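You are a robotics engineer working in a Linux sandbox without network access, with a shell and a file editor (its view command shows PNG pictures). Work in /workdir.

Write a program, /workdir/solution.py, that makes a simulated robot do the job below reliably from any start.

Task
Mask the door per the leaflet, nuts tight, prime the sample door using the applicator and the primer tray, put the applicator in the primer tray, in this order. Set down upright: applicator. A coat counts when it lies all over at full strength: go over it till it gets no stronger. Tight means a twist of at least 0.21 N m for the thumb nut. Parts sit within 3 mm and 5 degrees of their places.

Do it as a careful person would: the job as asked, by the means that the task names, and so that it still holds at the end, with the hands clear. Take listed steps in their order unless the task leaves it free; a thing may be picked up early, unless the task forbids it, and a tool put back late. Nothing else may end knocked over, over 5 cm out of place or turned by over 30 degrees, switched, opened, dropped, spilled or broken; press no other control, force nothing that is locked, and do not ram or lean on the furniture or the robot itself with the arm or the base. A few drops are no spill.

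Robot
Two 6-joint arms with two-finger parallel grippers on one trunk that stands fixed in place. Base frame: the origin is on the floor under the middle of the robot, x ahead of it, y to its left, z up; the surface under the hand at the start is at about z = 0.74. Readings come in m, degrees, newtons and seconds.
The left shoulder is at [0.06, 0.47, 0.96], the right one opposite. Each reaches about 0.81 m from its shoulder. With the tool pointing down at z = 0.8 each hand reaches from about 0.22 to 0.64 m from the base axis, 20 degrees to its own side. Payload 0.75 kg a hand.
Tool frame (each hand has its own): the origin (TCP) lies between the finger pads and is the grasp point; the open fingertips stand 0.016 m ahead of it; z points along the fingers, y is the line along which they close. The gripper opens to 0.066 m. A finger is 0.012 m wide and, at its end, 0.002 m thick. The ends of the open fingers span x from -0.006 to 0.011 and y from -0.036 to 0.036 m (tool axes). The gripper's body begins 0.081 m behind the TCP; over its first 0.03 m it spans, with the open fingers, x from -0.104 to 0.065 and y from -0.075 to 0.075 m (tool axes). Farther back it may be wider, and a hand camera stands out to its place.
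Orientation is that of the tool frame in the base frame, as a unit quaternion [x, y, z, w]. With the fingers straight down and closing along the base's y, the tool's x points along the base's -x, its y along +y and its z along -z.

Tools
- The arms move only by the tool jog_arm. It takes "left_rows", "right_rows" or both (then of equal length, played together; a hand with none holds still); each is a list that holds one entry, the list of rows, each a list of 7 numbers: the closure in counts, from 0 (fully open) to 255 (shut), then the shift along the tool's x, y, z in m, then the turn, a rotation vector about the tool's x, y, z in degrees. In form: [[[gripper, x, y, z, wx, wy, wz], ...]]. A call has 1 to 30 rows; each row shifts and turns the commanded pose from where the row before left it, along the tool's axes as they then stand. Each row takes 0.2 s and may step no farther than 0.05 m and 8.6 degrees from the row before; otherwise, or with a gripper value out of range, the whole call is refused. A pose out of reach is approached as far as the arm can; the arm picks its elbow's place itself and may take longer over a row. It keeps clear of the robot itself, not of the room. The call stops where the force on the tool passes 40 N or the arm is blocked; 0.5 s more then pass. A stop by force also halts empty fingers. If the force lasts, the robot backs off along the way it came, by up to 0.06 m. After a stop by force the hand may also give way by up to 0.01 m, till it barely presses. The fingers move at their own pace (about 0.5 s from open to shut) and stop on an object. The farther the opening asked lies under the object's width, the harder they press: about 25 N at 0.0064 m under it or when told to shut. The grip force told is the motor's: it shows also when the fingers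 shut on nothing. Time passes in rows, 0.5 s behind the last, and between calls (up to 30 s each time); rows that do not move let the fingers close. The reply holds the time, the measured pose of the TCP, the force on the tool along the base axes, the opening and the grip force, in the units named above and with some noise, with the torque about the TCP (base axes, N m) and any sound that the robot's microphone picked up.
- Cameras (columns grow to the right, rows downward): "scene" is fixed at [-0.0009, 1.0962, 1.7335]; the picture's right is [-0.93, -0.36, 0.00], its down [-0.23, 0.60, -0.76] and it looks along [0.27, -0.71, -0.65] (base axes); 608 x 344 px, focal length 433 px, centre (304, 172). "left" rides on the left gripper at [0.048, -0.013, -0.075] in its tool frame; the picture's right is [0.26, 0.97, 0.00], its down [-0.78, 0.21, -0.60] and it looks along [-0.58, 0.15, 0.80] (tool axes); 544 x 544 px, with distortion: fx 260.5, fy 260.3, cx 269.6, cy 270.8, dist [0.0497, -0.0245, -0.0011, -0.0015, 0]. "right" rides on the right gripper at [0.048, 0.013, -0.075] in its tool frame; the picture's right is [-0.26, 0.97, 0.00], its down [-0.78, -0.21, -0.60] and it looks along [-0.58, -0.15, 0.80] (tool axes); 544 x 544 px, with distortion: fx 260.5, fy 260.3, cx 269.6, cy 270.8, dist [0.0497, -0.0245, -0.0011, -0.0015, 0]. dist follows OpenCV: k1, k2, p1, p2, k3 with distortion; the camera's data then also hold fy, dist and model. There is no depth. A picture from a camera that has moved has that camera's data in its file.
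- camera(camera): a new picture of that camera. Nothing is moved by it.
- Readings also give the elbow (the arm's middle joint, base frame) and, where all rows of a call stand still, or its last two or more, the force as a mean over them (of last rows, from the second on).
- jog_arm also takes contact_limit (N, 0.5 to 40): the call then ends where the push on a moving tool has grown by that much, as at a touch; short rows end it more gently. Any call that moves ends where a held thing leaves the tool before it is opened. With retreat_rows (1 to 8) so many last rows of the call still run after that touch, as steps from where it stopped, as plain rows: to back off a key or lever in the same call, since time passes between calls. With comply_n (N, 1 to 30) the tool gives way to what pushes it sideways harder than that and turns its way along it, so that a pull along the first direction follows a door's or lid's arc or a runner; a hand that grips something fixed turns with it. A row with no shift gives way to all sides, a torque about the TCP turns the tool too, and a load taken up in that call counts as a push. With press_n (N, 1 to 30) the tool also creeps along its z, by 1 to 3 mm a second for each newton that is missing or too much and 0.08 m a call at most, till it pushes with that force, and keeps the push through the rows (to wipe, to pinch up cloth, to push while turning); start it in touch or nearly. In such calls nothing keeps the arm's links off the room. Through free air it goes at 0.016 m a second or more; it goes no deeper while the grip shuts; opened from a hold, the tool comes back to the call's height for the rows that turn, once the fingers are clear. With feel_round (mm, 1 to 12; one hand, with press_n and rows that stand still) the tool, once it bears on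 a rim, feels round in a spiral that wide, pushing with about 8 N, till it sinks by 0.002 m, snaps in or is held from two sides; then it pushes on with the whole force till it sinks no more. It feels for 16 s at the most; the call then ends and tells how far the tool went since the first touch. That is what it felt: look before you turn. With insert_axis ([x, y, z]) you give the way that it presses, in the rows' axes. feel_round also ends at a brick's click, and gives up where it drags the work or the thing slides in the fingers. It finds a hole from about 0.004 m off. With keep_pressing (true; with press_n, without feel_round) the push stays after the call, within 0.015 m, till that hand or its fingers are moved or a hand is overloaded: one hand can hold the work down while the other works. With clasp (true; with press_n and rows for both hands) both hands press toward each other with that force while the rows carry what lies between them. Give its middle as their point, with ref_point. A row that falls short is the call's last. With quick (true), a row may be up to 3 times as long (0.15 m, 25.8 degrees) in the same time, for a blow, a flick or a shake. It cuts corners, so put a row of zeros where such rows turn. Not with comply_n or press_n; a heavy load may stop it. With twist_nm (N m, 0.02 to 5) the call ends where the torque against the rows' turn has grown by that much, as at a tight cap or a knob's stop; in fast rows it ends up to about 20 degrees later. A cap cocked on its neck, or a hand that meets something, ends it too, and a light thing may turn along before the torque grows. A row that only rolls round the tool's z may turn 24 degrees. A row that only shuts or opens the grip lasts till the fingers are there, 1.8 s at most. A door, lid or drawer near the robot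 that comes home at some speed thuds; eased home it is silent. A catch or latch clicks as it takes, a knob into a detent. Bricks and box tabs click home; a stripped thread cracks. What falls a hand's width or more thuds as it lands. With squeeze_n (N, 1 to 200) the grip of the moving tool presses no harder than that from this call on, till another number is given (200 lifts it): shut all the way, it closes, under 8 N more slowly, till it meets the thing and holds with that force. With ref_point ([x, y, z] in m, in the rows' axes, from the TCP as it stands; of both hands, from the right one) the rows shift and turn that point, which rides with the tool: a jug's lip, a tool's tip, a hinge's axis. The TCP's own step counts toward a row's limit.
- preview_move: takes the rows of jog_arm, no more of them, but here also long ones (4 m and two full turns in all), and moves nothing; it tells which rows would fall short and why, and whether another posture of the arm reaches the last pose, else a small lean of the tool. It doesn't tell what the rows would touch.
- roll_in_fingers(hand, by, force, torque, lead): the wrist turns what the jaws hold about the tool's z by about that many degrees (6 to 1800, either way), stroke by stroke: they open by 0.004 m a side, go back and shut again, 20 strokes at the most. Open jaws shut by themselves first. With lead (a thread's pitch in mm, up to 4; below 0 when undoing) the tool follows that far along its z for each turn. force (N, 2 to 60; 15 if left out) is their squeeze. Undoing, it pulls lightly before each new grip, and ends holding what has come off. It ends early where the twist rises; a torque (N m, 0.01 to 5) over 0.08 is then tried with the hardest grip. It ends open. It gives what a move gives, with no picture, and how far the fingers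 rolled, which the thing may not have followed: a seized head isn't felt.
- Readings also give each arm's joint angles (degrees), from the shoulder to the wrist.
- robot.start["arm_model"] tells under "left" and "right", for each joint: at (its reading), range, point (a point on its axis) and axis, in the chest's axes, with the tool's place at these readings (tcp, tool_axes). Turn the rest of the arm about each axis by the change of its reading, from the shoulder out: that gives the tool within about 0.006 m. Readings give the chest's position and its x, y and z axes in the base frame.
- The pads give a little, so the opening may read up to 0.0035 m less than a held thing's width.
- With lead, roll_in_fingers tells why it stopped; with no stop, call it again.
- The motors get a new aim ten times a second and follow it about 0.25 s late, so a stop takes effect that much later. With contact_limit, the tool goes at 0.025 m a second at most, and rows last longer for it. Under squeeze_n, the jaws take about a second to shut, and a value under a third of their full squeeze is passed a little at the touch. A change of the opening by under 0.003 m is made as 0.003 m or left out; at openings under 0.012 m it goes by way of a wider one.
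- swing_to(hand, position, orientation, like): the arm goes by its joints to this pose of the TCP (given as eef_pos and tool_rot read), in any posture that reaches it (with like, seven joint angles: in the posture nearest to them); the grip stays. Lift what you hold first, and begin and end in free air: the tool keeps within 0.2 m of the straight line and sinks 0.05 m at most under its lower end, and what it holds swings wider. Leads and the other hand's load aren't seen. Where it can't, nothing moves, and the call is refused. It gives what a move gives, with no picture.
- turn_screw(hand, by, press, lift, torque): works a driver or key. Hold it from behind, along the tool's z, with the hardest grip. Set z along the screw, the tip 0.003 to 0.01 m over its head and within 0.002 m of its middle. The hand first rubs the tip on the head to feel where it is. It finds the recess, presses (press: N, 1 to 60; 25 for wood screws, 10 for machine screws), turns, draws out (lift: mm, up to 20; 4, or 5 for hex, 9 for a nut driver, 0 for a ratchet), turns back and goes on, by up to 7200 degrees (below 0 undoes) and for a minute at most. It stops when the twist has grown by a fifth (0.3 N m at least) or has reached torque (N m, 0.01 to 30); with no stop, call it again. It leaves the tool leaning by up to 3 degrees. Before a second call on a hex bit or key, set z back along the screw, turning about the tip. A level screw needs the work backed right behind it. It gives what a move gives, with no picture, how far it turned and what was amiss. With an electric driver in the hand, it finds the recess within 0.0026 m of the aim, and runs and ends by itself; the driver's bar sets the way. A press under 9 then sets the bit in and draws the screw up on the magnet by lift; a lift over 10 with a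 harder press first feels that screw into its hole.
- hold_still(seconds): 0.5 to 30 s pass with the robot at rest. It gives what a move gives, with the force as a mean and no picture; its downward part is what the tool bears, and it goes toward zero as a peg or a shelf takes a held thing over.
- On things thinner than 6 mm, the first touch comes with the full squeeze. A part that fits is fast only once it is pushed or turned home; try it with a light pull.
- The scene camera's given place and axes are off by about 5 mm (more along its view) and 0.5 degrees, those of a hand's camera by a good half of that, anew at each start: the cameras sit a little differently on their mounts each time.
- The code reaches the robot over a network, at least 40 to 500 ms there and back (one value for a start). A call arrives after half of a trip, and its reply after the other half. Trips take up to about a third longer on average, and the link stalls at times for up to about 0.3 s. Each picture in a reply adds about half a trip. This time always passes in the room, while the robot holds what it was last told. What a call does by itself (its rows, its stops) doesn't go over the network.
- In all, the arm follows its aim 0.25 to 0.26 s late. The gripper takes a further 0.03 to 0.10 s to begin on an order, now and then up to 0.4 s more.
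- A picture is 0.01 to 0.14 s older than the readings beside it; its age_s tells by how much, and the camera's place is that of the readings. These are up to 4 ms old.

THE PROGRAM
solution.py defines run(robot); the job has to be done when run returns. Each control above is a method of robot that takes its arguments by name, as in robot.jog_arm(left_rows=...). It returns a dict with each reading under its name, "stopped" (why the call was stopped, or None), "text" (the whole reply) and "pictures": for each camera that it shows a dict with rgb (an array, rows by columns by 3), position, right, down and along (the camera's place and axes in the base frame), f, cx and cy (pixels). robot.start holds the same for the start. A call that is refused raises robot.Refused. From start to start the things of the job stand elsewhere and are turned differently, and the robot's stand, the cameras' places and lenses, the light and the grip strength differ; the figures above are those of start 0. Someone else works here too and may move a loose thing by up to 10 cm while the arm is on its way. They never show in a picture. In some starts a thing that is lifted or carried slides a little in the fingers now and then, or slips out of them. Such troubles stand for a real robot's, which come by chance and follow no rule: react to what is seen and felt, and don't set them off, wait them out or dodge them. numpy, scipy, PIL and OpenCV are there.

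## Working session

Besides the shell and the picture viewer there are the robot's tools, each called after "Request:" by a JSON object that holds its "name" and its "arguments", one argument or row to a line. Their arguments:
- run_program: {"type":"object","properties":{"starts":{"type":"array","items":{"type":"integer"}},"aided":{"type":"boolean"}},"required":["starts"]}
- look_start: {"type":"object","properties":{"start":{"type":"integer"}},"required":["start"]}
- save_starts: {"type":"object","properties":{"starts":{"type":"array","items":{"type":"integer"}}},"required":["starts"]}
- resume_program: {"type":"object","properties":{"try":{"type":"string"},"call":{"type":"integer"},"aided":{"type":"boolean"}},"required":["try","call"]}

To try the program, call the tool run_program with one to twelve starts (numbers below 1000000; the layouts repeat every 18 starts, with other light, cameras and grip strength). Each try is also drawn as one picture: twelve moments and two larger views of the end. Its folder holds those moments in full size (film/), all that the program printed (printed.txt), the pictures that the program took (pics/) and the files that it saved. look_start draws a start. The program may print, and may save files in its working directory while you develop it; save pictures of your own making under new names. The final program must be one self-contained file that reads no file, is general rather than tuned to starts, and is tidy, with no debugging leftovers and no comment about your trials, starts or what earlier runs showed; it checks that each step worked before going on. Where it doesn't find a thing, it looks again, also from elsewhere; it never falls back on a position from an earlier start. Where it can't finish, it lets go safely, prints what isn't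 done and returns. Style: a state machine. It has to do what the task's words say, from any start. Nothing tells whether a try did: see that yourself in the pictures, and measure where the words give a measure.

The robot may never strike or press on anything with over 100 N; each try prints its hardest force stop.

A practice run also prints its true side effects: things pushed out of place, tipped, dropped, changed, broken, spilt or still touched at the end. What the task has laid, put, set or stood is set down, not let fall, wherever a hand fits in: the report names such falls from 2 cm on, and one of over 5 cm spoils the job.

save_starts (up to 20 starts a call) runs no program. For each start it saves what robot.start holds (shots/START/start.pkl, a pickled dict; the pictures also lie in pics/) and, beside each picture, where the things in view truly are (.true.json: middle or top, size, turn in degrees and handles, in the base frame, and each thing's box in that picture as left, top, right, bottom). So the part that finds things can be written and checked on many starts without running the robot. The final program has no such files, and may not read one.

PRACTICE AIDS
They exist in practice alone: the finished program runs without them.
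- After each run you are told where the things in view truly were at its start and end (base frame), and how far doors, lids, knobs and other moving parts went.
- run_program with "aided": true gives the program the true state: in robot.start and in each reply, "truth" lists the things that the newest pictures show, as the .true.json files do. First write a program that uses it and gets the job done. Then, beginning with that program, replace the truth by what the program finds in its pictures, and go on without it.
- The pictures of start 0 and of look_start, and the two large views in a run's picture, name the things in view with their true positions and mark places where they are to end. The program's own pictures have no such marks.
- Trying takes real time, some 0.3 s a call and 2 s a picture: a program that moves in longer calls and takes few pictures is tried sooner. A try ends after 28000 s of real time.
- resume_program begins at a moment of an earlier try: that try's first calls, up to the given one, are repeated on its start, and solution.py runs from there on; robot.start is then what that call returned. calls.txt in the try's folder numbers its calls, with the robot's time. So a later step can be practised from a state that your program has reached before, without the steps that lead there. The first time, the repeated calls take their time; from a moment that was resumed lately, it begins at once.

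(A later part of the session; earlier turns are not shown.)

```bash
cd /workdir && cat src/a_*.py src/b_*.py
```

```text
"""Masks the sample door, tightens the thumb nuts, primes the panel and puts the applicator in the tray.

Lengths are in metres, angles in radians. The work frame has its origin on the table under the middle of
the door, x away from the robot, y to its left and z up.
"""
import contextlib
import copy
import enum
import functools
import itertools

import cv2
import numpy as np
from scipy.optimize import least_squares
from scipy.spatial.transform import Rotation

DEG = np.pi / 180
UP = np.array([0.0, 0.0, 1.0])


class Trouble(Exception):
    """A step did not work out."""


class Stopped(Trouble):
    """A move was cut short."""


# ---------------------------------------------------------------- geometry

def rot_x(a):
    c, s = np.cos(a), np.sin(a)
    return np.array([[1, 0, 0], [0, c, -s], [0, s, c]])


def rot_y(a):
    c, s = np.cos(a), np.sin(a)
    return np.array([[c, 0, s], [0, 1, 0], [-s, 0, c]])


def rot_z(a):
    c, s = np.cos(a), np.sin(a)
    return np.array([[c, -s, 0], [s, c, 0], [0, 0, 1]])


def frame(rot=np.eye(3), at=(0, 0, 0)):
    pose = np.eye(4)
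    pose[:3, :3], pose[:3, 3] = rot, at
    return pose


def inverse(pose):
    return frame(pose[:3, :3].T, -pose[:3, :3].T @ pose[:3, 3])


def apply(pose, points):
    return np.asarray(points) @ pose[:3, :3].T + pose[:3, 3]


def turn_of(vector):
    return cv2.Rodrigues(np.asarray(vector, float))[0]


def vector_of(rot):
    return Rotation.from_matrix(rot).as_rotvec()


def nudged(pose, change):
    """The pose shifted by change[:3] and turned by change[3:] about its own origin, in the outer axes."""
    return frame(turn_of(change[3:]) @ pose[:3, :3], pose[:3, 3] + change[:3])


def change_of(start, end):
    return np.r_[end[:3, 3] - start[:3, 3], vector_of(end[:3, :3] @ start[:3, :3].T)]


def shifted(pose, by):
    return frame(pose[:3, :3], pose[:3, 3] + by)


def line(start, end, step):
    """Poses along a straight move, a step apart."""
    change = change_of(start, end)
    count = 1 + int(max(np.linalg.norm(change[:3]), 0.15 * np.linalg.norm(change[3:])) / step)
    return [nudged(start, change * k / count) for k in range(1, count + 1)]


def spiral(radii, depths, turns):
    """Shifts that wind round the upright, eight to a turn, from the first radius and depth to the last."""
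    part = np.linspace(0, 1, round(8 * turns))
    radius, angle = np.interp(part, (0, 1), radii), 2 * np.pi * turns * part
    return np.c_[radius * np.cos(angle), radius * np.sin(angle), -np.interp(part, (0, 1), depths)]


def unit(vector):
    return vector / np.linalg.norm(vector, axis=-1, keepdims=True)


def pointing(heading, lean=0.0, bank=0.0):
    """Tool axes: fingers down, leaning toward the heading, with the camera on the side they come from."""
    return rot_z(heading) @ rot_y(-lean) @ rot_x(bank) @ np.diag([-1.0, 1.0, -1.0])


# ---------------------------------------------------------------- kinematics, from the shoulder

UPPER_ARM, FOREARM, HAND_LENGTH = np.array([0.0595, 0.0, 0.3]), 0.3, 0.1998
UPPER_LENGTH, UPPER_BEND = np.linalg.norm(UPPER_ARM), np.arctan2(UPPER_ARM[0], UPPER_ARM[2])
JOINT_LOW = np.array([-120, -95, 28, -160, 14, -165]) * DEG
JOINT_HIGH = np.array([120, 66, 160, 160, 120, 165]) * DEG


def linkage(q):
    """The tool's pose, and a point on and the direction of each joint's axis."""
    r0 = rot_z(q[0])
    r1 = r0 @ rot_y(q[1])
    r2 = r1 @ rot_y(q[2])
    r3 = r2 @ rot_z(q[3])
    r4 = r3 @ rot_y(q[4])
    elbow = r1 @ UPPER_ARM
    wrist = elbow + FOREARM * r2[:, 2]
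    points = np.array([np.zeros(3), np.zeros(3), elbow, wrist, wrist, wrist])
    axes = np.array([UP, r0[:, 1], r0[:, 1], r2[:, 2], r3[:, 1], r4[:, 2]])
    return frame(r4 @ rot_z(q[5]), wrist + HAND_LENGTH * r4[:, 2]), points, axes


def forward(q):
    return linkage(q)[0]


def jacobian(q):
    tool, points, axes = linkage(q)
    return np.vstack([np.cross(axes, tool[:3, 3] - points).T, axes.T])


def backward(tool):
    """The joint angles for a pose of the tool, elbow up; None where it is too far."""
    wrist = tool[:3, 3] - HAND_LENGTH * tool[:3, 2]
    span = np.linalg.norm(wrist)
    if not 0.05 < span < UPPER_LENGTH + FOREARM:
        return None
    lift = np.arccos((UPPER_LENGTH ** 2 + span ** 2 - FOREARM ** 2) / (2 * UPPER_LENGTH * span))
    bend = np.arccos((span ** 2 - UPPER_LENGTH ** 2 - FOREARM ** 2) / (2 * UPPER_LENGTH * FOREARM))
    q0 = np.arctan2(wrist[1], wrist[0])
    q1 = np.arctan2(np.hypot(wrist[0], wrist[1]), wrist[2]) - lift - UPPER_BEND
    q2 = bend + UPPER_BEND
    m = (rot_z(q0) @ rot_y(q1 + q2)).T @ tool[:3, :3]
    return np.array([q0, q1, q2, np.arctan2(m[1, 2], m[0, 2]), np.arccos(np.clip(m[2, 2], -1, 1)),
                     np.arctan2(m[2, 1], -m[2, 0])])


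def gravity_load(q):
    """Roughly the torque of the arm's own weight at each joint."""
    tool, points, axes = linkage(q)
    centres = np.array([points[2] / 2, (points[2] + points[3]) / 2, points[3] + 0.08 * tool[:3, 2]])
    carried = np.array([[7.8, 6.9, 7.8]] * 2 + [[0, 6.9, 7.8]] + [[0, 0, 7.8]] * 3)
    lever = carried @ centres - carried.sum(1)[:, None] * points
    return lever[:, 0] * axes[:, 1] - lever[:, 1] * axes[:, 0]
from a_geo import *


# ---------------------------------------------------------------- shapes

def rectangle(length, width, x=0.0, y=0.0):
    return np.array([(-1, -1), (1, -1), (1, 1), (-1, 1)]) * (length / 2, width / 2) + (x, y)


def rounded(length, width, radius):
    turns = (np.arange(4)[:, None] + [0, 0.5, 1] + 2) * np.pi / 2
    arcs = radius * np.stack([np.cos(turns), np.sin(turns)], -1)
    return (rectangle(length - 2 * radius, width - 2 * radius)[:, None] + arcs).reshape(-1, 2)


def circle(diameter, x=0.0, y=0.0, corners=20):
    a = np.arange(corners) * 2 * np.pi / corners
    return np.c_[np.cos(a), np.sin(a)] * diameter / 2 + (x, y)


def edge(start, end, outward, face_a, face_b):
    """Samples along an edge: place, direction, the side away from the colour, and its two faces' normals."""
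    count = max(1, int(np.linalg.norm(end - start) / 0.003))
    places = start + np.outer((np.arange(count) + 0.5) / count, end - start)
    return np.array([(p, unit(end - start), outward, face_a, face_b) for p in places])


def sides(polygon):
    """Each side of a polygon as its ends and its outward normal; a clockwise polygon is a hole."""
    ends = np.c_[polygon, np.zeros(len(polygon))]
    return [(a, b, unit(np.cross(b - a, UP))) for a, b in zip(ends, np.roll(ends, -1, 0))]


def prism_edges(polygon, low, high, upright=True, rounding=0.0):
    """Samples along the edges of an upright prism whose top edges may be rounded."""
    walls = sides(polygon)
    slopes = np.array([(0, 0, 22.5), (22.5, 45, 67.5), (67.5, 90, 90)] if rounding else [(0, 45, 90)]) * DEG
    found = []
    for (a, b, out), (_, _, before) in zip(walls, walls[-1:] + walls[:-1]):
        for angles in slopes:
            below, normal, above = np.outer(np.cos(angles), out) + np.outer(np.sin(angles), UP)
            rise = high * UP + rounding * (normal - out - UP)
            found.append(edge(a + rise, b + rise, normal, below, above))
        found.append(edge(a + low * UP, b + low * UP, out - UP, out, -UP))
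        if upright:
            found.append(edge(a + low * UP, a + (high - rounding) * UP, out + before, out, before))
    return np.concatenate(found)


def flat_edges(polygon, height):
    return np.concatenate([edge(a + height * UP, b + height * UP, out, UP, -UP) for a, b, out in sides(polygon)])


class Shape:
    """A thing of one colour made of upright prisms, each given as polygon, foot and top.

    Holes go through the first prism. Marks are further borders of the colour, lines are steps within it.
    """

    def __init__(self, colour, prisms, holes=(), marks=(), edges=None, lines=None, roundings=(0, 0)):
        self.colour, self.prisms, self.lines = colour, prisms, lines
        self.detail = 8 if holes else 4  # how many pixels off the marks may be sought
        outer = [prism_edges(*prism, rounding=rounding) for prism, rounding in zip(prisms, roundings)]
        self.solids = [e[:, 0] for e in outer]
        self.edges = np.concatenate(outer) if edges is None else edges
        self.holes = np.array([(x, y, prisms[0][2] - PLATE) for x, y in holes] or [(0, 0, 0)])
        self.marks = [*marks, *(prism_edges(circle(0.009, x, y, 10)[::-1], *prisms[0][1:], False) for x, y in holes)]
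        self.face = flat_edges(prisms[0][0], prisms[0][2])[:, 0]
        self.points = np.concatenate([s[::max(1, len(s) // 120)] for s in self.solids])
        self.boxes = [(np.r_[p.min(0), low], np.r_[p.max(0), high]) for p, low, high in prisms]


DOOR_TOP, PANEL_TOP, PLATE = 0.030, 0.024, 0.003
PANEL = np.array([0.090, 0.150])
POST_X, PIN_Y, PIN_TOP, STUD_TOP = 0.108, 0.100, 0.0465, 0.050
DOOR = Shape('wood', [(rectangle(0.180, 0.240), 0.012, DOOR_TOP)],
             edges=flat_edges(rectangle(0.179, 0.239), DOOR_TOP),
             lines=flat_edges(rectangle(*PANEL + 0.0005)[::-1], DOOR_TOP))
END_SHIELD = Shape('blue', [(rectangle(0.244, 0.050), 0.0015, PLATE), (rectangle(0.054, 0.013), PLATE, 0.021)],
                   [(x, 0) for x in (-POST_X, POST_X)])
HOLE_Y, HANDLE_Y = 0.0245, -0.0205
SIDE_SHIELD = Shape('orange', [(rectangle(0.250, 0.077), 0.0045, 2 * PLATE),
                               (rectangle(0.058, 0.014, 0, HANDLE_Y), 2 * PLATE, 0.022)],
                    [(x, HOLE_Y) for x in (-PIN_Y, 0, PIN_Y)])
NUT = Shape('black', [(circle(0.0277), 0.0175, 0.028), (circle(0.0175), 0.0, 0.0175)],
            marks=[flat_edges(circle(0.0085, corners=12), 0.028)])
PAD = np.array([0.060, 0.040])
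APPLICATOR = Shape('green', [(rounded(*PAD, 0.002), 0.010, 0.016), (rounded(0.044, 0.022, 0.004), 0.016, 0.058)],
                   roundings=(0.002, 0.004))
PRIMER, PRIMER_TOP = np.array([0.103, 0.093]), 0.010
TRAY = Shape('black', [(rounded(0.110, 0.100, 0.007), 0.002, 0.018)],
             marks=[prism_edges(rectangle(*PRIMER)[::-1], PRIMER_TOP - 0.0015, 0.018, False)])
```

```bash
cd /workdir && cat src/c_*.py src/d_*.py
```

```text
from b_shapes import *


# ---------------------------------------------------------------- seeing

def camera_pose(picture):
    u, _, vt = np.linalg.svd(np.c_[picture['right'], picture['down'], picture['along']])
    return frame(u @ vt, picture['position'])


def chroma(rgb):
    """Log ratios of red and of blue to green, and the brightness."""
    level = np.log(cv2.GaussianBlur(rgb.astype(np.float32), (0, 0), 0.8) + 8)
    return level[..., 0] - level[..., 1], level[..., 2] - level[..., 1], np.exp(level.mean(2)) - 8


def colour_cast(rgb):
    """The chroma and the brightness of the greys in a picture."""
    red, blue, light = chroma(rgb)
    grey = (light > 62) & (light < 227) & (np.hypot(red, blue) < 0.25)
    greys = np.c_[red[grey], blue[grey], light[grey]]
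    cast = np.median(greys, 0)
    for _ in range(3):
        cast = np.median(greys[np.linalg.norm(greys[:, :2] - cast[:2], axis=1) < 0.1], 0)
    return cast


def sample(image, pixels, outside=0, mode=cv2.INTER_LINEAR):
    pixels = pixels.astype(np.float32)
    return cv2.remap(image, pixels[..., 0], pixels[..., 1], mode, borderValue=outside)


def grown(mask, size):
    return cv2.dilate(mask.astype(np.uint8), np.ones((size, size), np.uint8)) > 0


class View:
    """A picture freed of lens distortion and colour cast, with its camera's pose in the work frame."""

    def __init__(self, picture, pose, cast):
        self.pose = pose
        self.focal = np.array([picture['f'], picture.get('fy', picture['f'])])
        self.centre = np.array([picture['cx'], picture['cy']])
        matrix = np.array([[self.focal[0], 0, self.centre[0]], [0, self.focal[1], self.centre[1]], [0, 0, 1]])
        self.size = picture['rgb'].shape[:2]
        maps = cv2.initUndistortRectifyMap(matrix, np.array(picture.get('dist', np.zeros(5)), float), None,
                                           matrix, self.size[::-1], cv2.CV_32FC1)
        self.rgb = cv2.remap(picture['rgb'], *maps, cv2.INTER_CUBIC)
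        self.blind = grown(cv2.remap(np.ones(self.size, np.uint8), *maps, cv2.INTER_NEAREST) == 0, 7)
        self.balance = np.float32(np.exp([-cast[0], 0, -cast[1]]))
        red, blue, light = chroma(self.rgb)
        red, blue, warm = red - cast[0], blue - cast[1], red - blue - cast[0] + cast[1]
        wood = (warm > 0.16) & (warm < 0.7) & (blue < -0.1) & (red > -0.03) & (light > 70)
        wood |= (self.rgb[..., :2].min(2) > 240) & (blue < -0.05) & (warm < 0.7)  # overexposed
        if wood.any():
            wood &= light > 0.66 * np.percentile(light[wood], 70)
        plain = np.hypot(red, blue) < 0.3
        value = cv2.GaussianBlur(self.rgb * self.balance, (0, 0), 0.8).max(2)
        lit = np.float32(value > 0.65 * cast[2]) + 0.01
        around = cv2.blur(value * lit, (121, 121)) / cv2.blur(lit, (121, 121))
        gleaming = (red > 0.24) & (blue < -0.1) & (light > 170) | (blue < -0.25) & (self.rgb[..., 0] > 240)
        mirroring = (red > 0.1) & (value < 0.6 * cast[2])  # black next to a side shield
        self.masks = {'wood': wood,
                      'black': plain & (value < np.maximum(0.78 * around, 0.45 * cast[2])) | mirroring,
                      'orange': (blue < -0.25) & (warm > 0.62) & (red > 0.2) & (light > 35) | gleaming,
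                      'blue': (warm < -0.24) & (blue > 0.14) & (light > 45),
                      'green': (red + blue < -0.36) & (red < -0.2) & (light > 30),
                      'pale': plain & (light > 0.8 * cast[2])}
        self.dark = grown(~grown(~plain | (light > 58), 7), 9)

    def past(self, solids):
        """This view, taking what these bodies cover as unseen."""
        view = copy.copy(self)
        view.blind = self.blind | grown(self.cover(solids), 9)
        return view

    def hidden(self, colour):
        """Where a thing of this colour could be without showing."""
        return self.blind if colour in ('black', 'pale') else self.blind & ~self.masks[colour] | self.dark

    def contrast(self, colour, pixels):
        """Is greater at pixels of this colour than at those round it."""
        r, g, b = np.moveaxis(sample(self.rgb, pixels, mode=cv2.INTER_CUBIC) * self.balance, -1, 0)
        return {'wood': 0.6 * r + 0.4 * g, 'blue': b - r, 'orange': r - b, 'green': g - (r + b) / 2,
                'black': -np.max([r, g, b], 0)}[colour]

    def project(self, points):
        """Pixels and depths of points."""
        seen = (points - self.pose[:3, 3]) @ self.pose[:3, :3]
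        return seen[..., :2] / np.maximum(seen[..., 2:], 1e-4) * self.focal + self.centre, seen[..., 2]

    def cover(self, solids):
        """The mask of convex bodies, each given by points on its edges."""
        mask = np.zeros(self.size, np.uint8)
        for solid in solids:
            pixels, depth = self.project(solid)
            pixels = pixels[(depth > 0.004) & (np.abs(pixels).max(1) < 20000)]
            if len(pixels) > 2:
                cv2.fillConvexPoly(mask, cv2.convexHull(np.round(pixels * 8).astype(np.int32)), 1, shift=3)
        return mask > 0

    def outline(self, edges, pose):
        """Of these edge samples, those on the outline: their places, pixels and outward normals."""
        eye = apply(inverse(pose), self.pose[:3, 3]) - edges[:, 0]
        edges = edges[(eye * edges[:, 3]).sum(1) * (eye * edges[:, 4]).sum(1) < 0]
        pixels, depth = self.project(apply(pose, edges[:, 0]))
        along, outward = (self.project(apply(pose, edges[:, 0] + 1e-4 * edges[:, k]))[0] - pixels for k in (1, 2))
        normals = unit(along[:, ::-1] * (1, -1) + 1e-12)
        normals *= np.sign((normals * outward).sum(1))[:, None]
        inside = (depth > 0.02) & (pixels > 4).all(1) & (pixels < np.array(self.size[::-1]) - 5).all(1)
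        return edges[inside, 0], pixels[inside], normals[inside]

    def match(self, shape, pose, reach):
        """Pairs samples of the shape's outline with the nearest edges of its colour.

        Gives the places on the shape, the pixels found, the normals, and how many samples should show.
        """
        def across(pixels, steps):
            return pixels[:, None] + np.asarray(steps, float)[:, None] * normals[:, None]

        places, pixels, normals = self.outline(shape.edges, pose)
        if len(places) and len(shape.solids) > 1:
            body = self.cover([apply(pose, s) for s in shape.solids]).astype(np.float32)
            clear = sample(body, across(pixels, [2.5]))[:, 0] < 0.5
            places, pixels, normals = places[clear], pixels[clear], normals[clear]
        extras = [self.outline(mark, pose) for mark in shape.marks] if reach <= shape.detail else []
        searched = len(places) + sum(len(e[0]) for e in extras)
        if shape.lines is not None and reach <= 4:
            extras.append(self.outline(shape.lines, pose))
        places, pixels, normals = (np.concatenate(x) for x in zip((places, pixels, normals), *extras))
        if not len(places):
            return places, pixels, normals, 0
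        hidden, colour = (m.astype(np.float32) for m in (self.hidden(shape.colour), self.masks[shape.colour]))
        due = (sample(hidden, across(pixels, [-3, 0, 3]), 1).max(1) < 0.01).sum()
        steps = np.arange(-reach - 2, reach + 3.0)
        inside = sample(colour, across(pixels, steps)) > 0.5
        ends = inside[:, :-3] & inside[:, 1:-2] & ~inside[:, 2:-1] & ~inside[:, 3:]
        if shape.colour == 'black':  # it may gleam and its shadow is as dark, so only sharp edges tell
            value = 20 - self.contrast('black', across(pixels, steps))
            rise = value[:, 3:] / value[:, :-3]
            ends = (rise > 1.2) & (rise == cv2.dilate(rise, np.ones((1, 5), np.uint8)))
        distance = np.where(ends, steps[1:-2] + 0.5, 1e3)
        distance = distance[np.arange(len(places)), np.abs(distance).argmin(1)]
        distance[searched:] = np.where(inside[searched:, reach - 1], 0, 1e3)
        good = distance < 1e3
        pixels = pixels + (good * distance)[:, None] * normals
        good &= sample(hidden, across(pixels, [-3, 0, 3]), 1).max(1) < 0.01
        steps = np.arange(-4, 4.01, 0.25)
        profile = sum(self.contrast(shape.colour, across(pixels + k * normals[:, ::-1] * (1, -1), steps))
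                      for k in (-0.8, 0, 0.8)) / 3
        slope = profile[:, :-4] - profile[:, 4:]
        good &= slope.max(1) > 6
        slope = np.maximum(slope - 0.5 * slope.max(1, keepdims=True), 0)
        pixels = pixels + (slope @ steps[2:-2] / (slope.sum(1) + 1e-9))[:, None] * normals
        return places[good], pixels[good], normals[good], due


class Fit:
    """The pose at which a shape's outline lies on the edges of its colour in some views.

    The spread tells how far the guess may be off, along and about the given axes.
    """

    def __init__(self, shape, guess, views, spread, reaches=(16, 8, 4, 3), axes=np.eye(3)):
        self.pose, self.count, self.share = guess, 0, 0.0
        scaled = np.kron(np.eye(2), axes) / spread
        prior = scaled @ scaled.T
        for reach in np.repeat(reaches, 2):
            matches = [view.match(shape, self.pose, reach) for view in views]
            if sum(len(m[0]) for m in matches) < 8:
                return
            scale = max(0.5, reach / 6)
            for _ in range(4):
                misses, slopes = (np.concatenate(x) for x in zip(*map(self.misfit, views, matches)))
                weighted = slopes.T / (scale ** 2 + misses ** 2)
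                self.information = weighted @ slopes
                pull = weighted @ misses + prior @ change_of(guess, self.pose)
                self.pose = nudged(self.pose, -np.linalg.solve(self.information + prior, pull))
        self.count = int((np.abs(misses) < 1.2).sum())
        self.share = self.count / max(1, sum(m[3] for m in matches))

    @property
    def sound(self):
        return self.count >= 12 and self.share > 0.35

    def misfit(self, view, match):
        places, found, normals, _ = match
        points = apply(self.pose, places)
        pixels, depth = view.project(points)
        pull = np.c_[normals * view.focal, -((pixels - view.centre) * normals).sum(1)] / depth[:, None]
        pull = pull @ view.pose[:3, :3].T
        return ((pixels - found) * normals).sum(1), np.c_[pull, np.cross(points - self.pose[:3, 3], pull)]


def evidence(views, colour, height, low, high, cell):
    """A map of a level plane: up to 1 where the views show the colour, down to -1 where they show another."""
    grid = np.stack(np.meshgrid(*(np.arange(a, b, cell) for a, b in zip(low, high)), [height], indexing='ij'), -1)
    votes, voters = np.zeros((2,) + grid.shape[:2], np.float32)
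    for view in views:
        pixels, depth = view.project(grid[:, :, 0])
        seen = (depth > 0.03) & (sample(view.hidden(colour).astype(np.float32), pixels, 1) < 0.5)
        votes += seen * (2 * sample(view.masks[colour].astype(np.float32), pixels) - 1)
        voters += seen
    return votes / np.maximum(voters, 1)


def best_places(views, colour, polygon, height, low, high, yaws, count, cell=0.003):
    """Where on a level plane the colour best fills the polygon and ends at its rim: scores and poses."""
    chart = evidence(views, colour, height, low, high, cell)
    half = int(np.linalg.norm(polygon, axis=1).max() / cell) + 5
    scores = []
    for yaw in yaws:
        inner = np.zeros((2 * half + 1,) * 2, np.uint8)
        corners = polygon @ rot_z(yaw)[:2, :2].T / cell + half
        cv2.fillConvexPoly(inner, np.round(corners[:, ::-1] * 8).astype(np.int32), 1, shift=3)
        rim = grown(inner, 7) & ~grown(inner, 3)
        pattern = 0.65 * inner / inner.sum() - 0.35 * rim / rim.sum()
        scores.append(cv2.filter2D(chart, -1, pattern.astype(np.float32), borderType=cv2.BORDER_CONSTANT))
    best, turn = np.max(scores, 0), np.argmax(scores, 0)
    found = []
    for _ in range(count):
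        i, j = np.unravel_index(best.argmax(), best.shape)
        found.append((best[i, j], frame(rot_z(yaws[turn[i, j]]), (low[0] + i * cell, low[1] + j * cell, 0))))
        cv2.circle(best, (int(j), int(i)), int(0.7 * np.ptp(polygon, axis=0).min() / cell), -1.0, -1)
    return found
from c_eye import *


# ---------------------------------------------------------------- one arm

OPEN_WIDTH = 0.066
CAMERA_PLACE = np.array([0.0482, -0.0128, -0.0746])  # in the left tool's frame; the right one is its mirror image


def lofted(sections, spacing):
    """Points on the skin of a body along the tool's z, given by sections (z, x0, x1, y0, y1)."""
    sections = np.array(sections)
    points = []
    for near, far in zip(sections, sections[1:]):
        for z, x0, x1, y0, y1 in np.linspace(near, far, 2 + int(abs(far[0] - near[0]) / spacing)):
            xs, ys = (np.linspace(a, b, 2 + int((b - a) / spacing)) for a, b in ((x0, x1), (y0, y1)))
            points += [(x, y, z) for x in xs for y in ys if x in (x0, x1) or y in (y0, y1) or z == sections[0, 0]]
    return np.unique(np.round(points, 5), axis=0)


FINGER = lofted([(0.016, -0.003, 0.009, 0.0, 0.003), (-0.036, -0.014, 0.018, 0.002, 0.028)], 0.006)
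KNUCKLE = lofted([(-0.036, -0.014, 0.018, 0.002, 0.028), (-0.050, -0.017, 0.031, 0.003, 0.031),
                  (-0.081, -0.021, 0.026, 0.004, 0.035)], 0.012)
RAIL = lofted([(-0.064, -0.03, -0.02, -0.08, 0.08), (-0.1, -0.03, -0.02, -0.08, 0.08)], 0.02)
BODY = np.concatenate([lofted([(near, *span), (far, *span)], 0.018) for near, far, *span in (
    (-0.081, -0.105, -0.024, 0.024, -0.075, 0.075), (-0.081, -0.150, -0.104, -0.030, -0.026, 0.026),
    (-0.070, -0.105, 0.030, 0.065, -0.030, 0.030), (-0.105, -0.230, -0.030, 0.030, -0.030, 0.030))])


def finger_solids(width):
    return [(part + (0, width / 2, 0)) * (1, side, 1) for part in (FINGER, KNUCKLE) for side in (1, -1)]


@functools.lru_cache(None)
def hand_points(width):
    """Points on the hand, each with the room that it wants besides as a fourth number."""
    parts = zip(finger_solids(width) + [BODY], (0, 0, 0.003, 0.003, 0.007))
    return np.concatenate([np.c_[points, np.full(len(points), room)] for points, room in parts])


def closure_for(width):
    return int(np.clip(round(255 * (1 - width / OPEN_WIDTH)), 0, 255))


class Arm:
    """An arm with its hand camera: corrects its readings by a calibration and leads its joints past friction."""

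    # Joint zeros, shoulder place and tilt, camera mount, sag of the joints under load.
    USUAL = np.r_[np.zeros(17), np.array([0, -0.02, -0.09, -0.19, -0.09, 0]) * DEG]
    SPREAD = np.r_[np.array([3, 1.5, 1, 3, 2, 2.5]) * DEG, 0.03, 0.03, 0.005, [0.5 * DEG] * 2,
                   [0.004] * 3, [0.25 * DEG] * 3, np.array([1e-3, 0.03, 0.08, 0.15, 0.1, 1e-3]) * DEG]
    GIVE = np.array([0.45, 0.41, 0.23, 2.0, 0.62, 0.0]) * DEG  # of the joints' drives, per newton metre

    def __init__(self, robot, name, base):
        self.robot, self.name = robot, name
        self.side = 1 if name == 'left' else -1
        self.shoulder = np.array(robot.start['arm_model'][name]['point'][1])
        self.base = base
        self.errors = self.USUAL.copy()
        self.sightings = []
        self.closure = self.closure_sent = 0
        self.parked = False
        self.load = self.grasp = self.hold = None
        self.note(robot.start)
        picture = robot.start['pictures'][name]
        tool, camera = self.root @ forward(self.read), camera_pose(picture)
        self.mount = frame(tool[:3, :3].T @ camera[:3, :3], CAMERA_PLACE * (1, self.side, 1))
        self.camera_offset = (camera - tool @ self.mount)[:3, 3]  # between the pictures' data and the readings
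        self.cast = colour_cast(picture['rgb'])
        self.aim = self.read.copy()

    def note(self, reply):
        """Takes in the readings of a reply, merging the joint angles and the pose for their digits."""
        self.reply = reply
        self.root = frame(np.array(reply['chest axes']).T, reply['chest position']) @ frame(at=self.shoulder)
        q = np.delete(reply[f'{self.name}_joint angles'], 2) * DEG * np.where([1, 0, 0, 1, 0, 1], -self.side, 1)
        tool = frame(Rotation.from_quat(reply[f'{self.name}_tool_rot']).as_matrix(), reply[f'{self.name}_eef_pos'])
        weight = np.repeat([10.0, 0.9], 3)
        slopes = jacobian(q) * weight[:, None]
        miss = change_of(forward(q), inverse(self.root) @ tool) * weight
        self.read = q + np.linalg.solve(slopes.T @ slopes + np.eye(6), slopes.T @ miss)
        self.width = reply[f'{self.name}_width']

    # -- calibration

    def true_joints(self, read, errors):
        return read + errors[:6] + errors[17:] * gravity_load(read)

    def true_root(self, errors):
        return nudged(self.base @ self.root, np.r_[errors[6:11], 0])

    def tool_at(self, read, errors=None):
        errors = self.errors if errors is None else errors
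        return self.true_root(errors) @ forward(self.true_joints(read, errors))

    def camera_at(self, read, errors=None):
        errors = self.errors if errors is None else errors
        return self.tool_at(read, errors) @ nudged(self.mount, errors[11:17])

    @property
    def tool(self):
        return self.tool_at(self.read)

    def solve(self, tool, leeway=0.0):
        """The readings at which the tool truly has this pose; None where the arm cannot get there."""
        q = backward(inverse(self.true_root(self.errors)) @ tool)
        if q is None:
            return None
        read = 2 * q - self.true_joints(q, self.errors)
        return read if (read > JOINT_LOW - leeway).all() and (read < JOINT_HIGH + leeway).all() else None

    def bearing(self, point):
        """The heading from the shoulder to a point."""
        x, y, _ = point - self.true_root(self.errors)[:3, 3]
        return np.arctan2(y, x)

    def nearest(self, tool, leeway):
        """The readings for this pose, drawn in toward the shoulder as far as need be."""
        inward = -rot_z(self.bearing(tool[:3, 3]))[:, 0]
        reads = (self.solve(shifted(tool, pull * inward), leeway) for pull in 0.001 * np.arange(11) ** 2)
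        return next((read for read in reads if read is not None), None)

    def calibrate(self):
        """Fits the errors of the arm and its camera to all its sightings of the door."""
        def misses(scaled):
            errors = self.USUAL + scaled * self.SPREAD
            return np.concatenate([scaled] + [weight @ change_of(np.eye(4), self.camera_at(read, errors) @ door)
                                              for read, door, weight in self.sightings])

        result = least_squares(misses, (self.errors - self.USUAL) / self.SPREAD, loss='soft_l1', f_scale=2, max_nfev=15)
        self.errors = self.USUAL + result.x * self.SPREAD

    def sight(self, view, fit):
        doubt = 4 * np.linalg.inv(fit.information + np.eye(6)) + np.diag(np.repeat([2e-4, 8e-4], 3) ** 2)
        self.sightings.append((view.read, inverse(view.pose) @ fit.pose, np.linalg.cholesky(np.linalg.inv(doubt)).T))
        self.calibrate()

    def look(self):
        picture = self.robot.camera(camera=self.name)['pictures'][self.name]
        read = backward(inverse(self.root) @ shifted(camera_pose(picture), -self.camera_offset) @ inverse(self.mount))
        view = View(picture, self.camera_at(read), self.cast)
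        view.read = read
        return view.past([apply(self.tool_at(read), s) for s in finger_solids(self.width) + [RAIL]])

    # -- motion

    def slack(self, q):
        """How far the command lies from each joint when its friction bears nothing."""
        load = gravity_load(q)
        return np.array([0, 0.17 - 0.185 * load[1], -0.15, -load[3], -0.11 - 0.5 * load[4], 0]) * DEG

    def breakaway(self, q, way):
        """How much farther it must lie for the joint to move this way."""
        load = gravity_load(q)[1]
        rising = [0.16, 0.35 + 0.066 * load, 0.38, 0.18, 0.25, 0.08]
        falling = [0.17, 0.3 + 0.15 * load, 0.42, 0.18, 0.26, 0.08]
        return way * np.where(way > 0, rising, falling) * DEG

    def felt_aim(self):
        """Where the command stands, judged from the motors' force."""
        _, points, axes = linkage(self.read)
        force = self.reply.get(f'{self.name}_mean force', self.reply[f'{self.name}_contact_force'])
        strain = np.cross(axes, points[3] - points) @ force + axes @ self.reply[f'{self.name}_ft_torque']
        return self.read + self.slack(self.read) - strain * self.GIVE

    def send(self, aims):
        """Plays commanded joint angles as rows, after the fingers have gone to their closure."""
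        rows, last = [[self.closure] + [0.0] * 6] * (self.closure != self.closure_sent), forward(self.aim)
        for aim in aims:
            step = inverse(last) @ forward(aim)
            turn = vector_of(step[:3, :3])
            parts = 1 + int(max(np.linalg.norm(step[:3, 3]) / 0.049, np.linalg.norm(turn) / (8.5 * DEG)))
            for k in range(parts):
                shift = turn_of(-turn * k / parts) @ step[:3, 3] / parts
                rows.append([self.closure, *np.round(np.r_[shift, turn / parts / DEG], 7).tolist()])
            last = forward(aim)
        self.aim, self.closure_sent, self.parked = np.array(aims[-1]), self.closure, False
        for k in range(0, len(rows), 30):
            self.note(self.robot.jog_arm(**{f'{self.name}_rows': [rows[k:k + 30]]}))
            if self.reply['stopped']:
                self.aim = self.felt_aim()
                raise Stopped(f'the {self.name} arm was stopped: {self.reply["stopped"]}')

    def led(self, path):
        """The commands that take the joints through these readings."""
        aims, far, way = [], self.read, np.zeros(6)
        for q in path:
            way = np.where(np.abs(q - far) > 0.06 * DEG, np.sign(q - far), way)
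            far = np.where((q - far) * way > 0, q, far)
            aims.append(q + self.slack(q) + self.breakaway(q, way))
        return aims

    def play(self, path, rest=True, free=True):
        """Moves through joint readings, one a row; at rest no joint is left creeping.

        Only in free air does the motors' force tell where the command stands.
        """
        if free:
            self.aim = self.felt_aim()
        aims = self.led(path)
        if rest:
            aims += [aims[-1]] * 2 + [path[-1] + self.slack(path[-1])] * 4
        self.send(aims)

    def swing(self, stops, pace=1.0, rest=True):
        """Goes by the joints from stop to stop, easing into each."""
        path = []
        for start, end in zip([self.read, *stops], stops):
            places = [forward(q)[:3, 3] for q in np.linspace(start, end, 9)]
            length = np.linalg.norm(np.diff(places, axis=0), axis=1).sum()
            count = 2 + int(max(length / 0.028, np.abs(end - start).max() / (5 * DEG)) / pace)
            path += list(start + np.outer(1 - np.cos(np.arange(1, count + 1) * np.pi / count), end - start) / 2)
        self.play(path, rest)

    def trace(self, poses, **options):
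        """Moves the tool through these poses, one a row."""
        path = [self.nearest(pose, 6 * DEG) for pose in poses]
        if any(q is None for q in path):
            raise Trouble(f'the {self.name} arm does not reach')
        self.play(path, **options)

    def glide(self, end, step=0.006, **options):
        self.trace(line(self.tool, end, step), **options)

    def settle(self, goal, tolerance, point=np.zeros(3), swivel=0.03, tries=6):
        """Corrects with as few joints as will do, till a point that rides with the tool is at its place.

        An error of heading counts as a shift at the swivel's distance.
        """
        weight = np.array([1, 1, 0.5, 0.035, 0.035, swivel])
        for _ in range(tries):
            tool = self.tool
            miss = change_of(tool @ frame(at=point), goal @ frame(at=point)) * weight
            if np.linalg.norm(miss) < tolerance:
                return True
            slopes = np.array([change_of(tool @ frame(at=point), self.tool_at(self.read + 1e-4 * e) @ frame(at=point))
                               for e in np.eye(6)]).T * 1e4 * weight[:, None]
            options = []
            for used in itertools.product((0, 1), (0, 1) if abs(miss[2]) > 0.0015 else (0,), *[(0, 1)] * 4):
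                step = np.linalg.lstsq(slopes * used, miss, rcond=1e-6)[0] * used
                options.append((np.sum((slopes @ step - miss) ** 2) + sum(used) * 0.00025 ** 2, step))
            self.play([self.read + min(options, key=lambda option: option[0])[1]])
        return False

    @property
    def holding(self):
        return self.load is not None and self.width > self.grasp.span - 0.006

    def grip(self, width):
        self.closure = closure_for(width)
        self.send([self.aim] * 2)
```

```bash
cd /workdir && cat src/e_*.py
```

```text
from d_arm import *


# ---------------------------------------------------------------- things and the room between them

class Grasp:
    """A way to hold a thing: the tool's pose in the thing's frame, and the thing's width there."""

    def __init__(self, kind, heading, lean, span, drawback):
        axes = pointing(heading, lean)
        self.tool = frame(axes, kind.grip - axes @ kind.pad)
        self.heading, self.lean, self.span = heading, lean, span
        self.opening = min(OPEN_WIDTH, span + 0.022)
        self.usual = -45 * DEG < lean < 60 * DEG  # the others are for a thing that has toppled
        self.cost = drawback + 0.5 * (lean / (45 * DEG)) ** 2 + 8 * (not self.usual)


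class Kind:
    """A sort of thing. The pad point of the fingers goes to its grip point; it looks the same after a period.

    When it falls, it may topple by one of the given turns.
    """

    def __init__(self, name, count, shape, period, grip=None, pad=None, ways=(), topples=()):
        self.name, self.count, self.shape, self.period = name, count, shape, period
        self.rests = [np.eye(4)]
        for turn in topples:
            points = shape.points @ turn.T
            self.rests.append(frame(turn, -np.r_[points.mean(0)[:2], points[:, 2].min()]))
        self.grip, self.pad = np.array(grip), np.array(pad)
        leans = range(-77, 78, 7) if topples else range(-42, 57, 7)
        self.grasps = sorted((Grasp(self, heading * DEG, lean * DEG, span, drawback) for heading, span, drawback in ways
                              for lean in leans), key=lambda grasp: grasp.cost)

    def alike(self, pose, period=None):
        """This pose turned about its upright by each number of periods."""
        return [pose @ frame(rot_z(turn)) for turn in np.arange(0, 359 * DEG, period or self.period or 20 * DEG)]


END = Kind('end shield', 2, END_SHIELD, 180 * DEG, (0, 0, 0.013), (0.003, 0, 0.012), [(0, 0.013, 0)])
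SIDE = Kind('side shield', 2, SIDE_SHIELD, 360 * DEG, (0, HANDLE_Y, 0.015), (0.003, 0, 0.012),
            [(0, 0.014, 0), (180, 0.014, 0)])
THUMB_NUT = Kind('thumb nut', 2, NUT, 0, (0, 0, 0.0228), (0.002, 0, 0.008), [(0, 0.0277, 0)], [rot_y(74 * DEG)])
PAD_TOOL = Kind('applicator', 1, APPLICATOR, 180 * DEG, (0, 0, 0.040), (0.003, 0, 0.004),
                [(0, 0.022, 0), (90, 0.044, 0.3)], [rot_x(102 * DEG), rot_y(101 * DEG)])
PRIMER_TRAY = Kind('primer tray', 1, TRAY, 180 * DEG)
KINDS = (SIDE, END, PRIMER_TRAY, PAD_TOOL, THUMB_NUT)


class Thing:
    def __init__(self, kind, pose):
        self.kind, self.pose = kind, pose
        self.mounted = self.wet = False

    def solids(self):
        return [apply(self.pose, solid) for solid in self.kind.shape.solids]

    def boxes(self):
        return [(self.pose, low, high) for low, high in self.kind.shape.boxes]


class Space:
    """The room over the table that some boxes leave; each box is a pose with a low and a high corner."""

    def __init__(self, boxes):
        self.boxes = boxes
        self.axes = np.array([pose[:3, :3] for pose, _, _ in boxes])
        self.middles = np.array([apply(pose, np.add(low, high) / 2) for pose, low, high in boxes])
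        self.halves = np.array([np.subtract(high, low) / 2 for _, low, high in boxes])
        self.extents = np.einsum('bij,bj->bi', np.abs(self.axes), self.halves) + 0.04

    def clearance(self, pose, points, table=True):
        """The least gap, up to 0.03, that these points leave beyond the room they want."""
        room, points = points[:, 3], apply(pose, points[:, :3])
        gap = min(0.03, (points[:, 2] - room).min()) if table else 0.03
        near = ((self.middles + self.extents > points.min(0)) & (self.middles - self.extents < points.max(0))).all(1)
        for axes, middle, half in zip(self.axes[near], self.middles[near], self.halves[near]):
            beyond = np.abs((points - middle) @ axes) - half
            distance = np.linalg.norm(np.maximum(beyond, 0), axis=1) + np.minimum(beyond.max(1), 0)
            gap = min(gap, (distance - room).min())
        return gap


def fixed_boxes(base):
    """The jig with its door and posts, and the robot's own stand."""
    boxes = [(np.eye(4), (-0.120, -0.125, 0), (0.120, 0.125, 0.012)),
             (np.eye(4), (-0.098, -0.125, 0), (0.098, 0.125, DOOR_TOP)),
             (base, (-0.3, -0.6, 0.5), (0.19, 0.6, 0.82))]
    for x, y in itertools.product((-POST_X, POST_X), (-PIN_Y, 0, PIN_Y)):
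        boxes += [(frame(at=(x, y, 0)), (-0.009, -0.009, 0), (0.009, 0.009, DOOR_TOP)),
                  (frame(at=(x, y, 0)), (-0.004, -0.004, 0), (0.004, 0.004, STUD_TOP))]
    return boxes


# ---------------------------------------------------------------- finding

TABLE_LOW, TABLE_HIGH = np.array([-0.23, -0.58]), np.array([0.40, 0.68])
FLOORS = (0, PRIMER_TOP, PANEL_TOP, DOOR_TOP + 2 * PLATE, STUD_TOP)
LEVEL, ASKEW = (0.001, 0.005, 0.005), (0.008, 0.15, 0.15)  # how far the height and the tilt of a guess may be off
CLEAR_FIT = 0.65


def filled(shape, pose, views):
    """The share of a shape's visible area that has its colour."""
    right = total = 0
    for view in views:
        area = ~grown(~view.cover([apply(pose, s) for s in shape.solids]), 3) & ~view.hidden(shape.colour)
        if shape.colour == 'black':
            area &= ~view.cover([apply(pose, shape.face)])
        if shape.colour == 'orange':  # where it gleams, it looks like wood or paler
            area &= view.masks['orange'] | ~view.masks['wood'] & (view.rgb[..., 0] < 245)
        right, total = right + (area & view.masks[shape.colour]).sum(), total + area.sum()
    return (right + 20) / (total + 20)


def refit(kind, guess, views, reaches=(16, 8, 4, 3), doubt=LEVEL):
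    """The fit of a thing that rests near this pose, or None if the views do not show it there."""
    turning = 0.2 if kind.period or guess[2, 2] < 0.9 else 1e-4
    fit = Fit(kind.shape, guess, views, [0.02, 0.02, *doubt, turning], reaches)
    fill = filled(kind.shape, fit.pose, views)
    fit.quality = fit.share * fill
    return fit if fit.sound and fill > 0.65 else None


def clearest(views, point, count):
    """The nearest views that show this point."""
    def shows(view):
        pixel, depth = view.project(point)
        return depth > 0.05 and sample(view.blind.astype(np.float32), pixel[None, None], 1)[0, 0] < 0.5

    return sorted(filter(shows, views), key=lambda view: np.linalg.norm(view.pose[:3, 3] - point))[:count]


def likely_places(kind, views, rest, low=TABLE_LOW, high=TABLE_HIGH):
    """Poses at which the views may show a thing of this kind: the resting pose, shifted and turned on its level."""
    colour, points, level = kind.shape.colour, np.concatenate(kind.shape.solids), kind.shape.prisms[0][2]
    yaws, count = (np.arange(0, 180, 4) * DEG, 5) if kind.period else ([0.0], 16)
    turns = np.arange(0, max(kind.period - DEG, DEG), 180 * DEG)
    if kind is PRIMER_TRAY:
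        colour, level, turns = 'pale', PRIMER_TOP, (0, 90 * DEG)
        points = np.c_[rectangle(0.096, 0.086), [level] * 4]
    if rest[2, 2] < 0.9:
        count, turns = 5, np.arange(8) * 45 * DEG
    polygon = cv2.convexHull(np.float32(apply(rest, points)[:, :2]))[:, 0]
    places = best_places(views, colour, polygon, apply(rest, level * UP)[2], low, high, yaws, count)
    return [place @ frame(rot_z(turn)) @ rest for score, place in places if score > 0.25 for turn in turns]


def leaflet_boxes(views):
    """The leaflet leans back from the pale strip at its foot."""
    _, foot = best_places(views, 'pale', rectangle(0.012, 0.42), 0.006, (0.15, -0.42), (0.36, 0.42),
                          np.arange(-20, 21, 2) * DEG, 1)[0]
    return [(foot @ frame(rot_y(27 * DEG)), (-0.012, -0.23, 0), (0.1, 0.23, 0.31))]


# ---------------------------------------------------------------- planning

REGRASP_COST = 2.8
CRUISE_HEIGHT = 0.068  # clears any loose thing, wherever it may have been moved


def effort(read):
    """Grows as joints come near their limits."""
    if read is None:
        return np.inf
    margin = np.minimum(read - JOINT_LOW, JOINT_HIGH - read) / DEG
    return (np.exp(-margin / 12) + 2 * np.exp(-margin / 4)).sum()


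def backed_off(tool):
    return shifted(tool, 0.02 * UP - 0.045 * tool[:3, 2])


def strain_at(arm, tool):
    """How awkward it is to work with the tool at this pose; infinite where the arm cannot."""
    cost = effort(arm.solve(tool)) if tool[2, 2] < -0.3 else np.inf
    return cost if cost < np.inf and arm.solve(shifted(tool, 0.03 * UP)) is not None else np.inf


def tightness(tool, opening, space):
    """How cramped the open hand is on its way to this pose; infinite where it would touch something."""
    hand, back = hand_points(opening), backed_off(tool)
    gap = space.clearance(tool, hand)
    if gap > 0.001:
        gap = min(gap, space.clearance((tool + back) / 2, hand), space.clearance(back, hand))
    return np.exp(-gap / 0.003) if gap > 0.001 else np.inf


def cheapest(options, surcharge):
    """Of options that begin with their cost, the one that costs least with its surcharge; None if none will do."""
    best = (np.inf,)
    for option in sorted(options, key=lambda option: option[0]):
        if option[0] >= best[0]:
            break
        total = option[0] + surcharge(*option[1:])
        if total < best[0]:
            best = (total, *option[1:])
    return best if best[0] < np.inf else None


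class Station:
    """Where a thing is to be worked with: choices, each a list of its poses that all have to be within reach."""

    def __init__(self, choices, space):
        self.choices, self.space = choices, space
        self.known = {}

    def best(self, arm, grasp):
        """The cost and the poses of the choice that is easiest with this arm and grasp."""
        if (arm, grasp) not in self.known:
            options = [(max(strain_at(arm, pose @ grasp.tool) for pose in poses), poses) for poses in self.choices]
            self.known[arm, grasp] = cheapest(options, lambda poses: max(
                tightness(pose @ grasp.tool, grasp.opening, self.space) for pose in poses)) or (np.inf, None)
        return self.known[arm, grasp]


def best_leg(arms, kind, stations, later=()):
    """Cost, arm and grasp that serve these stations best without letting go, and the later ones if they can."""
    best = np.inf, None, None
    for grasp, arm in itertools.product(kind.grasps, arms):
        cost = grasp.cost
        for station, most in [(s, np.inf) for s in stations] + [(s, REGRASP_COST) for s in later]:
            if cost < best[0]:
                cost += min(most, station.best(arm, grasp)[0])
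        if cost < best[0]:
            best = cost, arm, grasp
    return best


def sighted(arm, axes, target, distance):
    """The tool's pose with these axes at which its camera sees the target past the fingers."""
    return frame(axes, target - axes @ (arm.mount[:3, 3] + distance * np.array([-0.28, 0, 0.96])))


def viewpoint(arm, space, target, distance, lean=10 * DEG, swerve=0.0):
    """A free pose for a look at the target, as near as can be to this lean and this swerve from the arm's line."""
    options = []
    for more, turn in itertools.product(np.arange(-20, 46, 10) * DEG, np.arange(-80, 81, 20) * DEG):
        tool = sighted(arm, pointing(arm.bearing(target) + swerve + turn, lean + more), target, distance)
        options.append((effort(arm.solve(tool)) + more ** 2 + 0.5 * turn ** 2, tool))
    best = cheapest(options, lambda tool: 0 if space.clearance(tool, hand_points(OPEN_WIDTH)) > 0.025 else np.inf)


def route(arm, goal, space, points):
    """The lowest way to a pose on which these points of the tool and its load stay clear, as joint readings.

    Next to a tight start or goal it may be as tight as there.
    """
    def between(first, last):
        count = 3 + int(np.abs(last - first).max() / (2.5 * DEG))
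        return [arm.tool_at(read) for read in np.linspace(first, last, count)]

    def lowest(tool):
        return apply(tool, points[:, :3])[:, 2].min()

    def clear(tool, widening):
        wanted = [gap + widening * max(0, np.linalg.norm((tool - end)[:2, 3]) - 0.03) for end, gap in ends]
        return space.clearance(tool, points) >= min(0.02, *wanted)

    ends = [(tool, space.clearance(tool, points) - 0.002) for tool in (arm.tool, goal)]
    last = arm.nearest(goal, 4 * DEG)
    if last is None:
        raise Trouble(f'the {arm.name} arm does not reach')
    hang = max(end[2, 3] - lowest(end) for end, _ in ends)
    for widening, height in itertools.product((0.2, 0.05, 0), np.arange(CRUISE_HEIGHT + hang, 0.42, 0.012)):
        up, over = (arm.nearest(shifted(end, (height - end[2, 3]) * UP), 4 * DEG) if end[2, 3] < height else read
                    for (end, _), read in zip(ends, (arm.read, last)))
        if up is not None and over is not None and min(map(lowest, between(up, over))) > CRUISE_HEIGHT - 0.006:
            legs = [(a, b) for a, b in itertools.pairwise([arm.read, up, over, last]) if a is not b]
            if all(clear(tool, widening) for leg in legs for tool in between(*leg)):
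                return [stop for _, stop in legs]
    raise Trouble(f'there is no free way for the {arm.name} arm')
```

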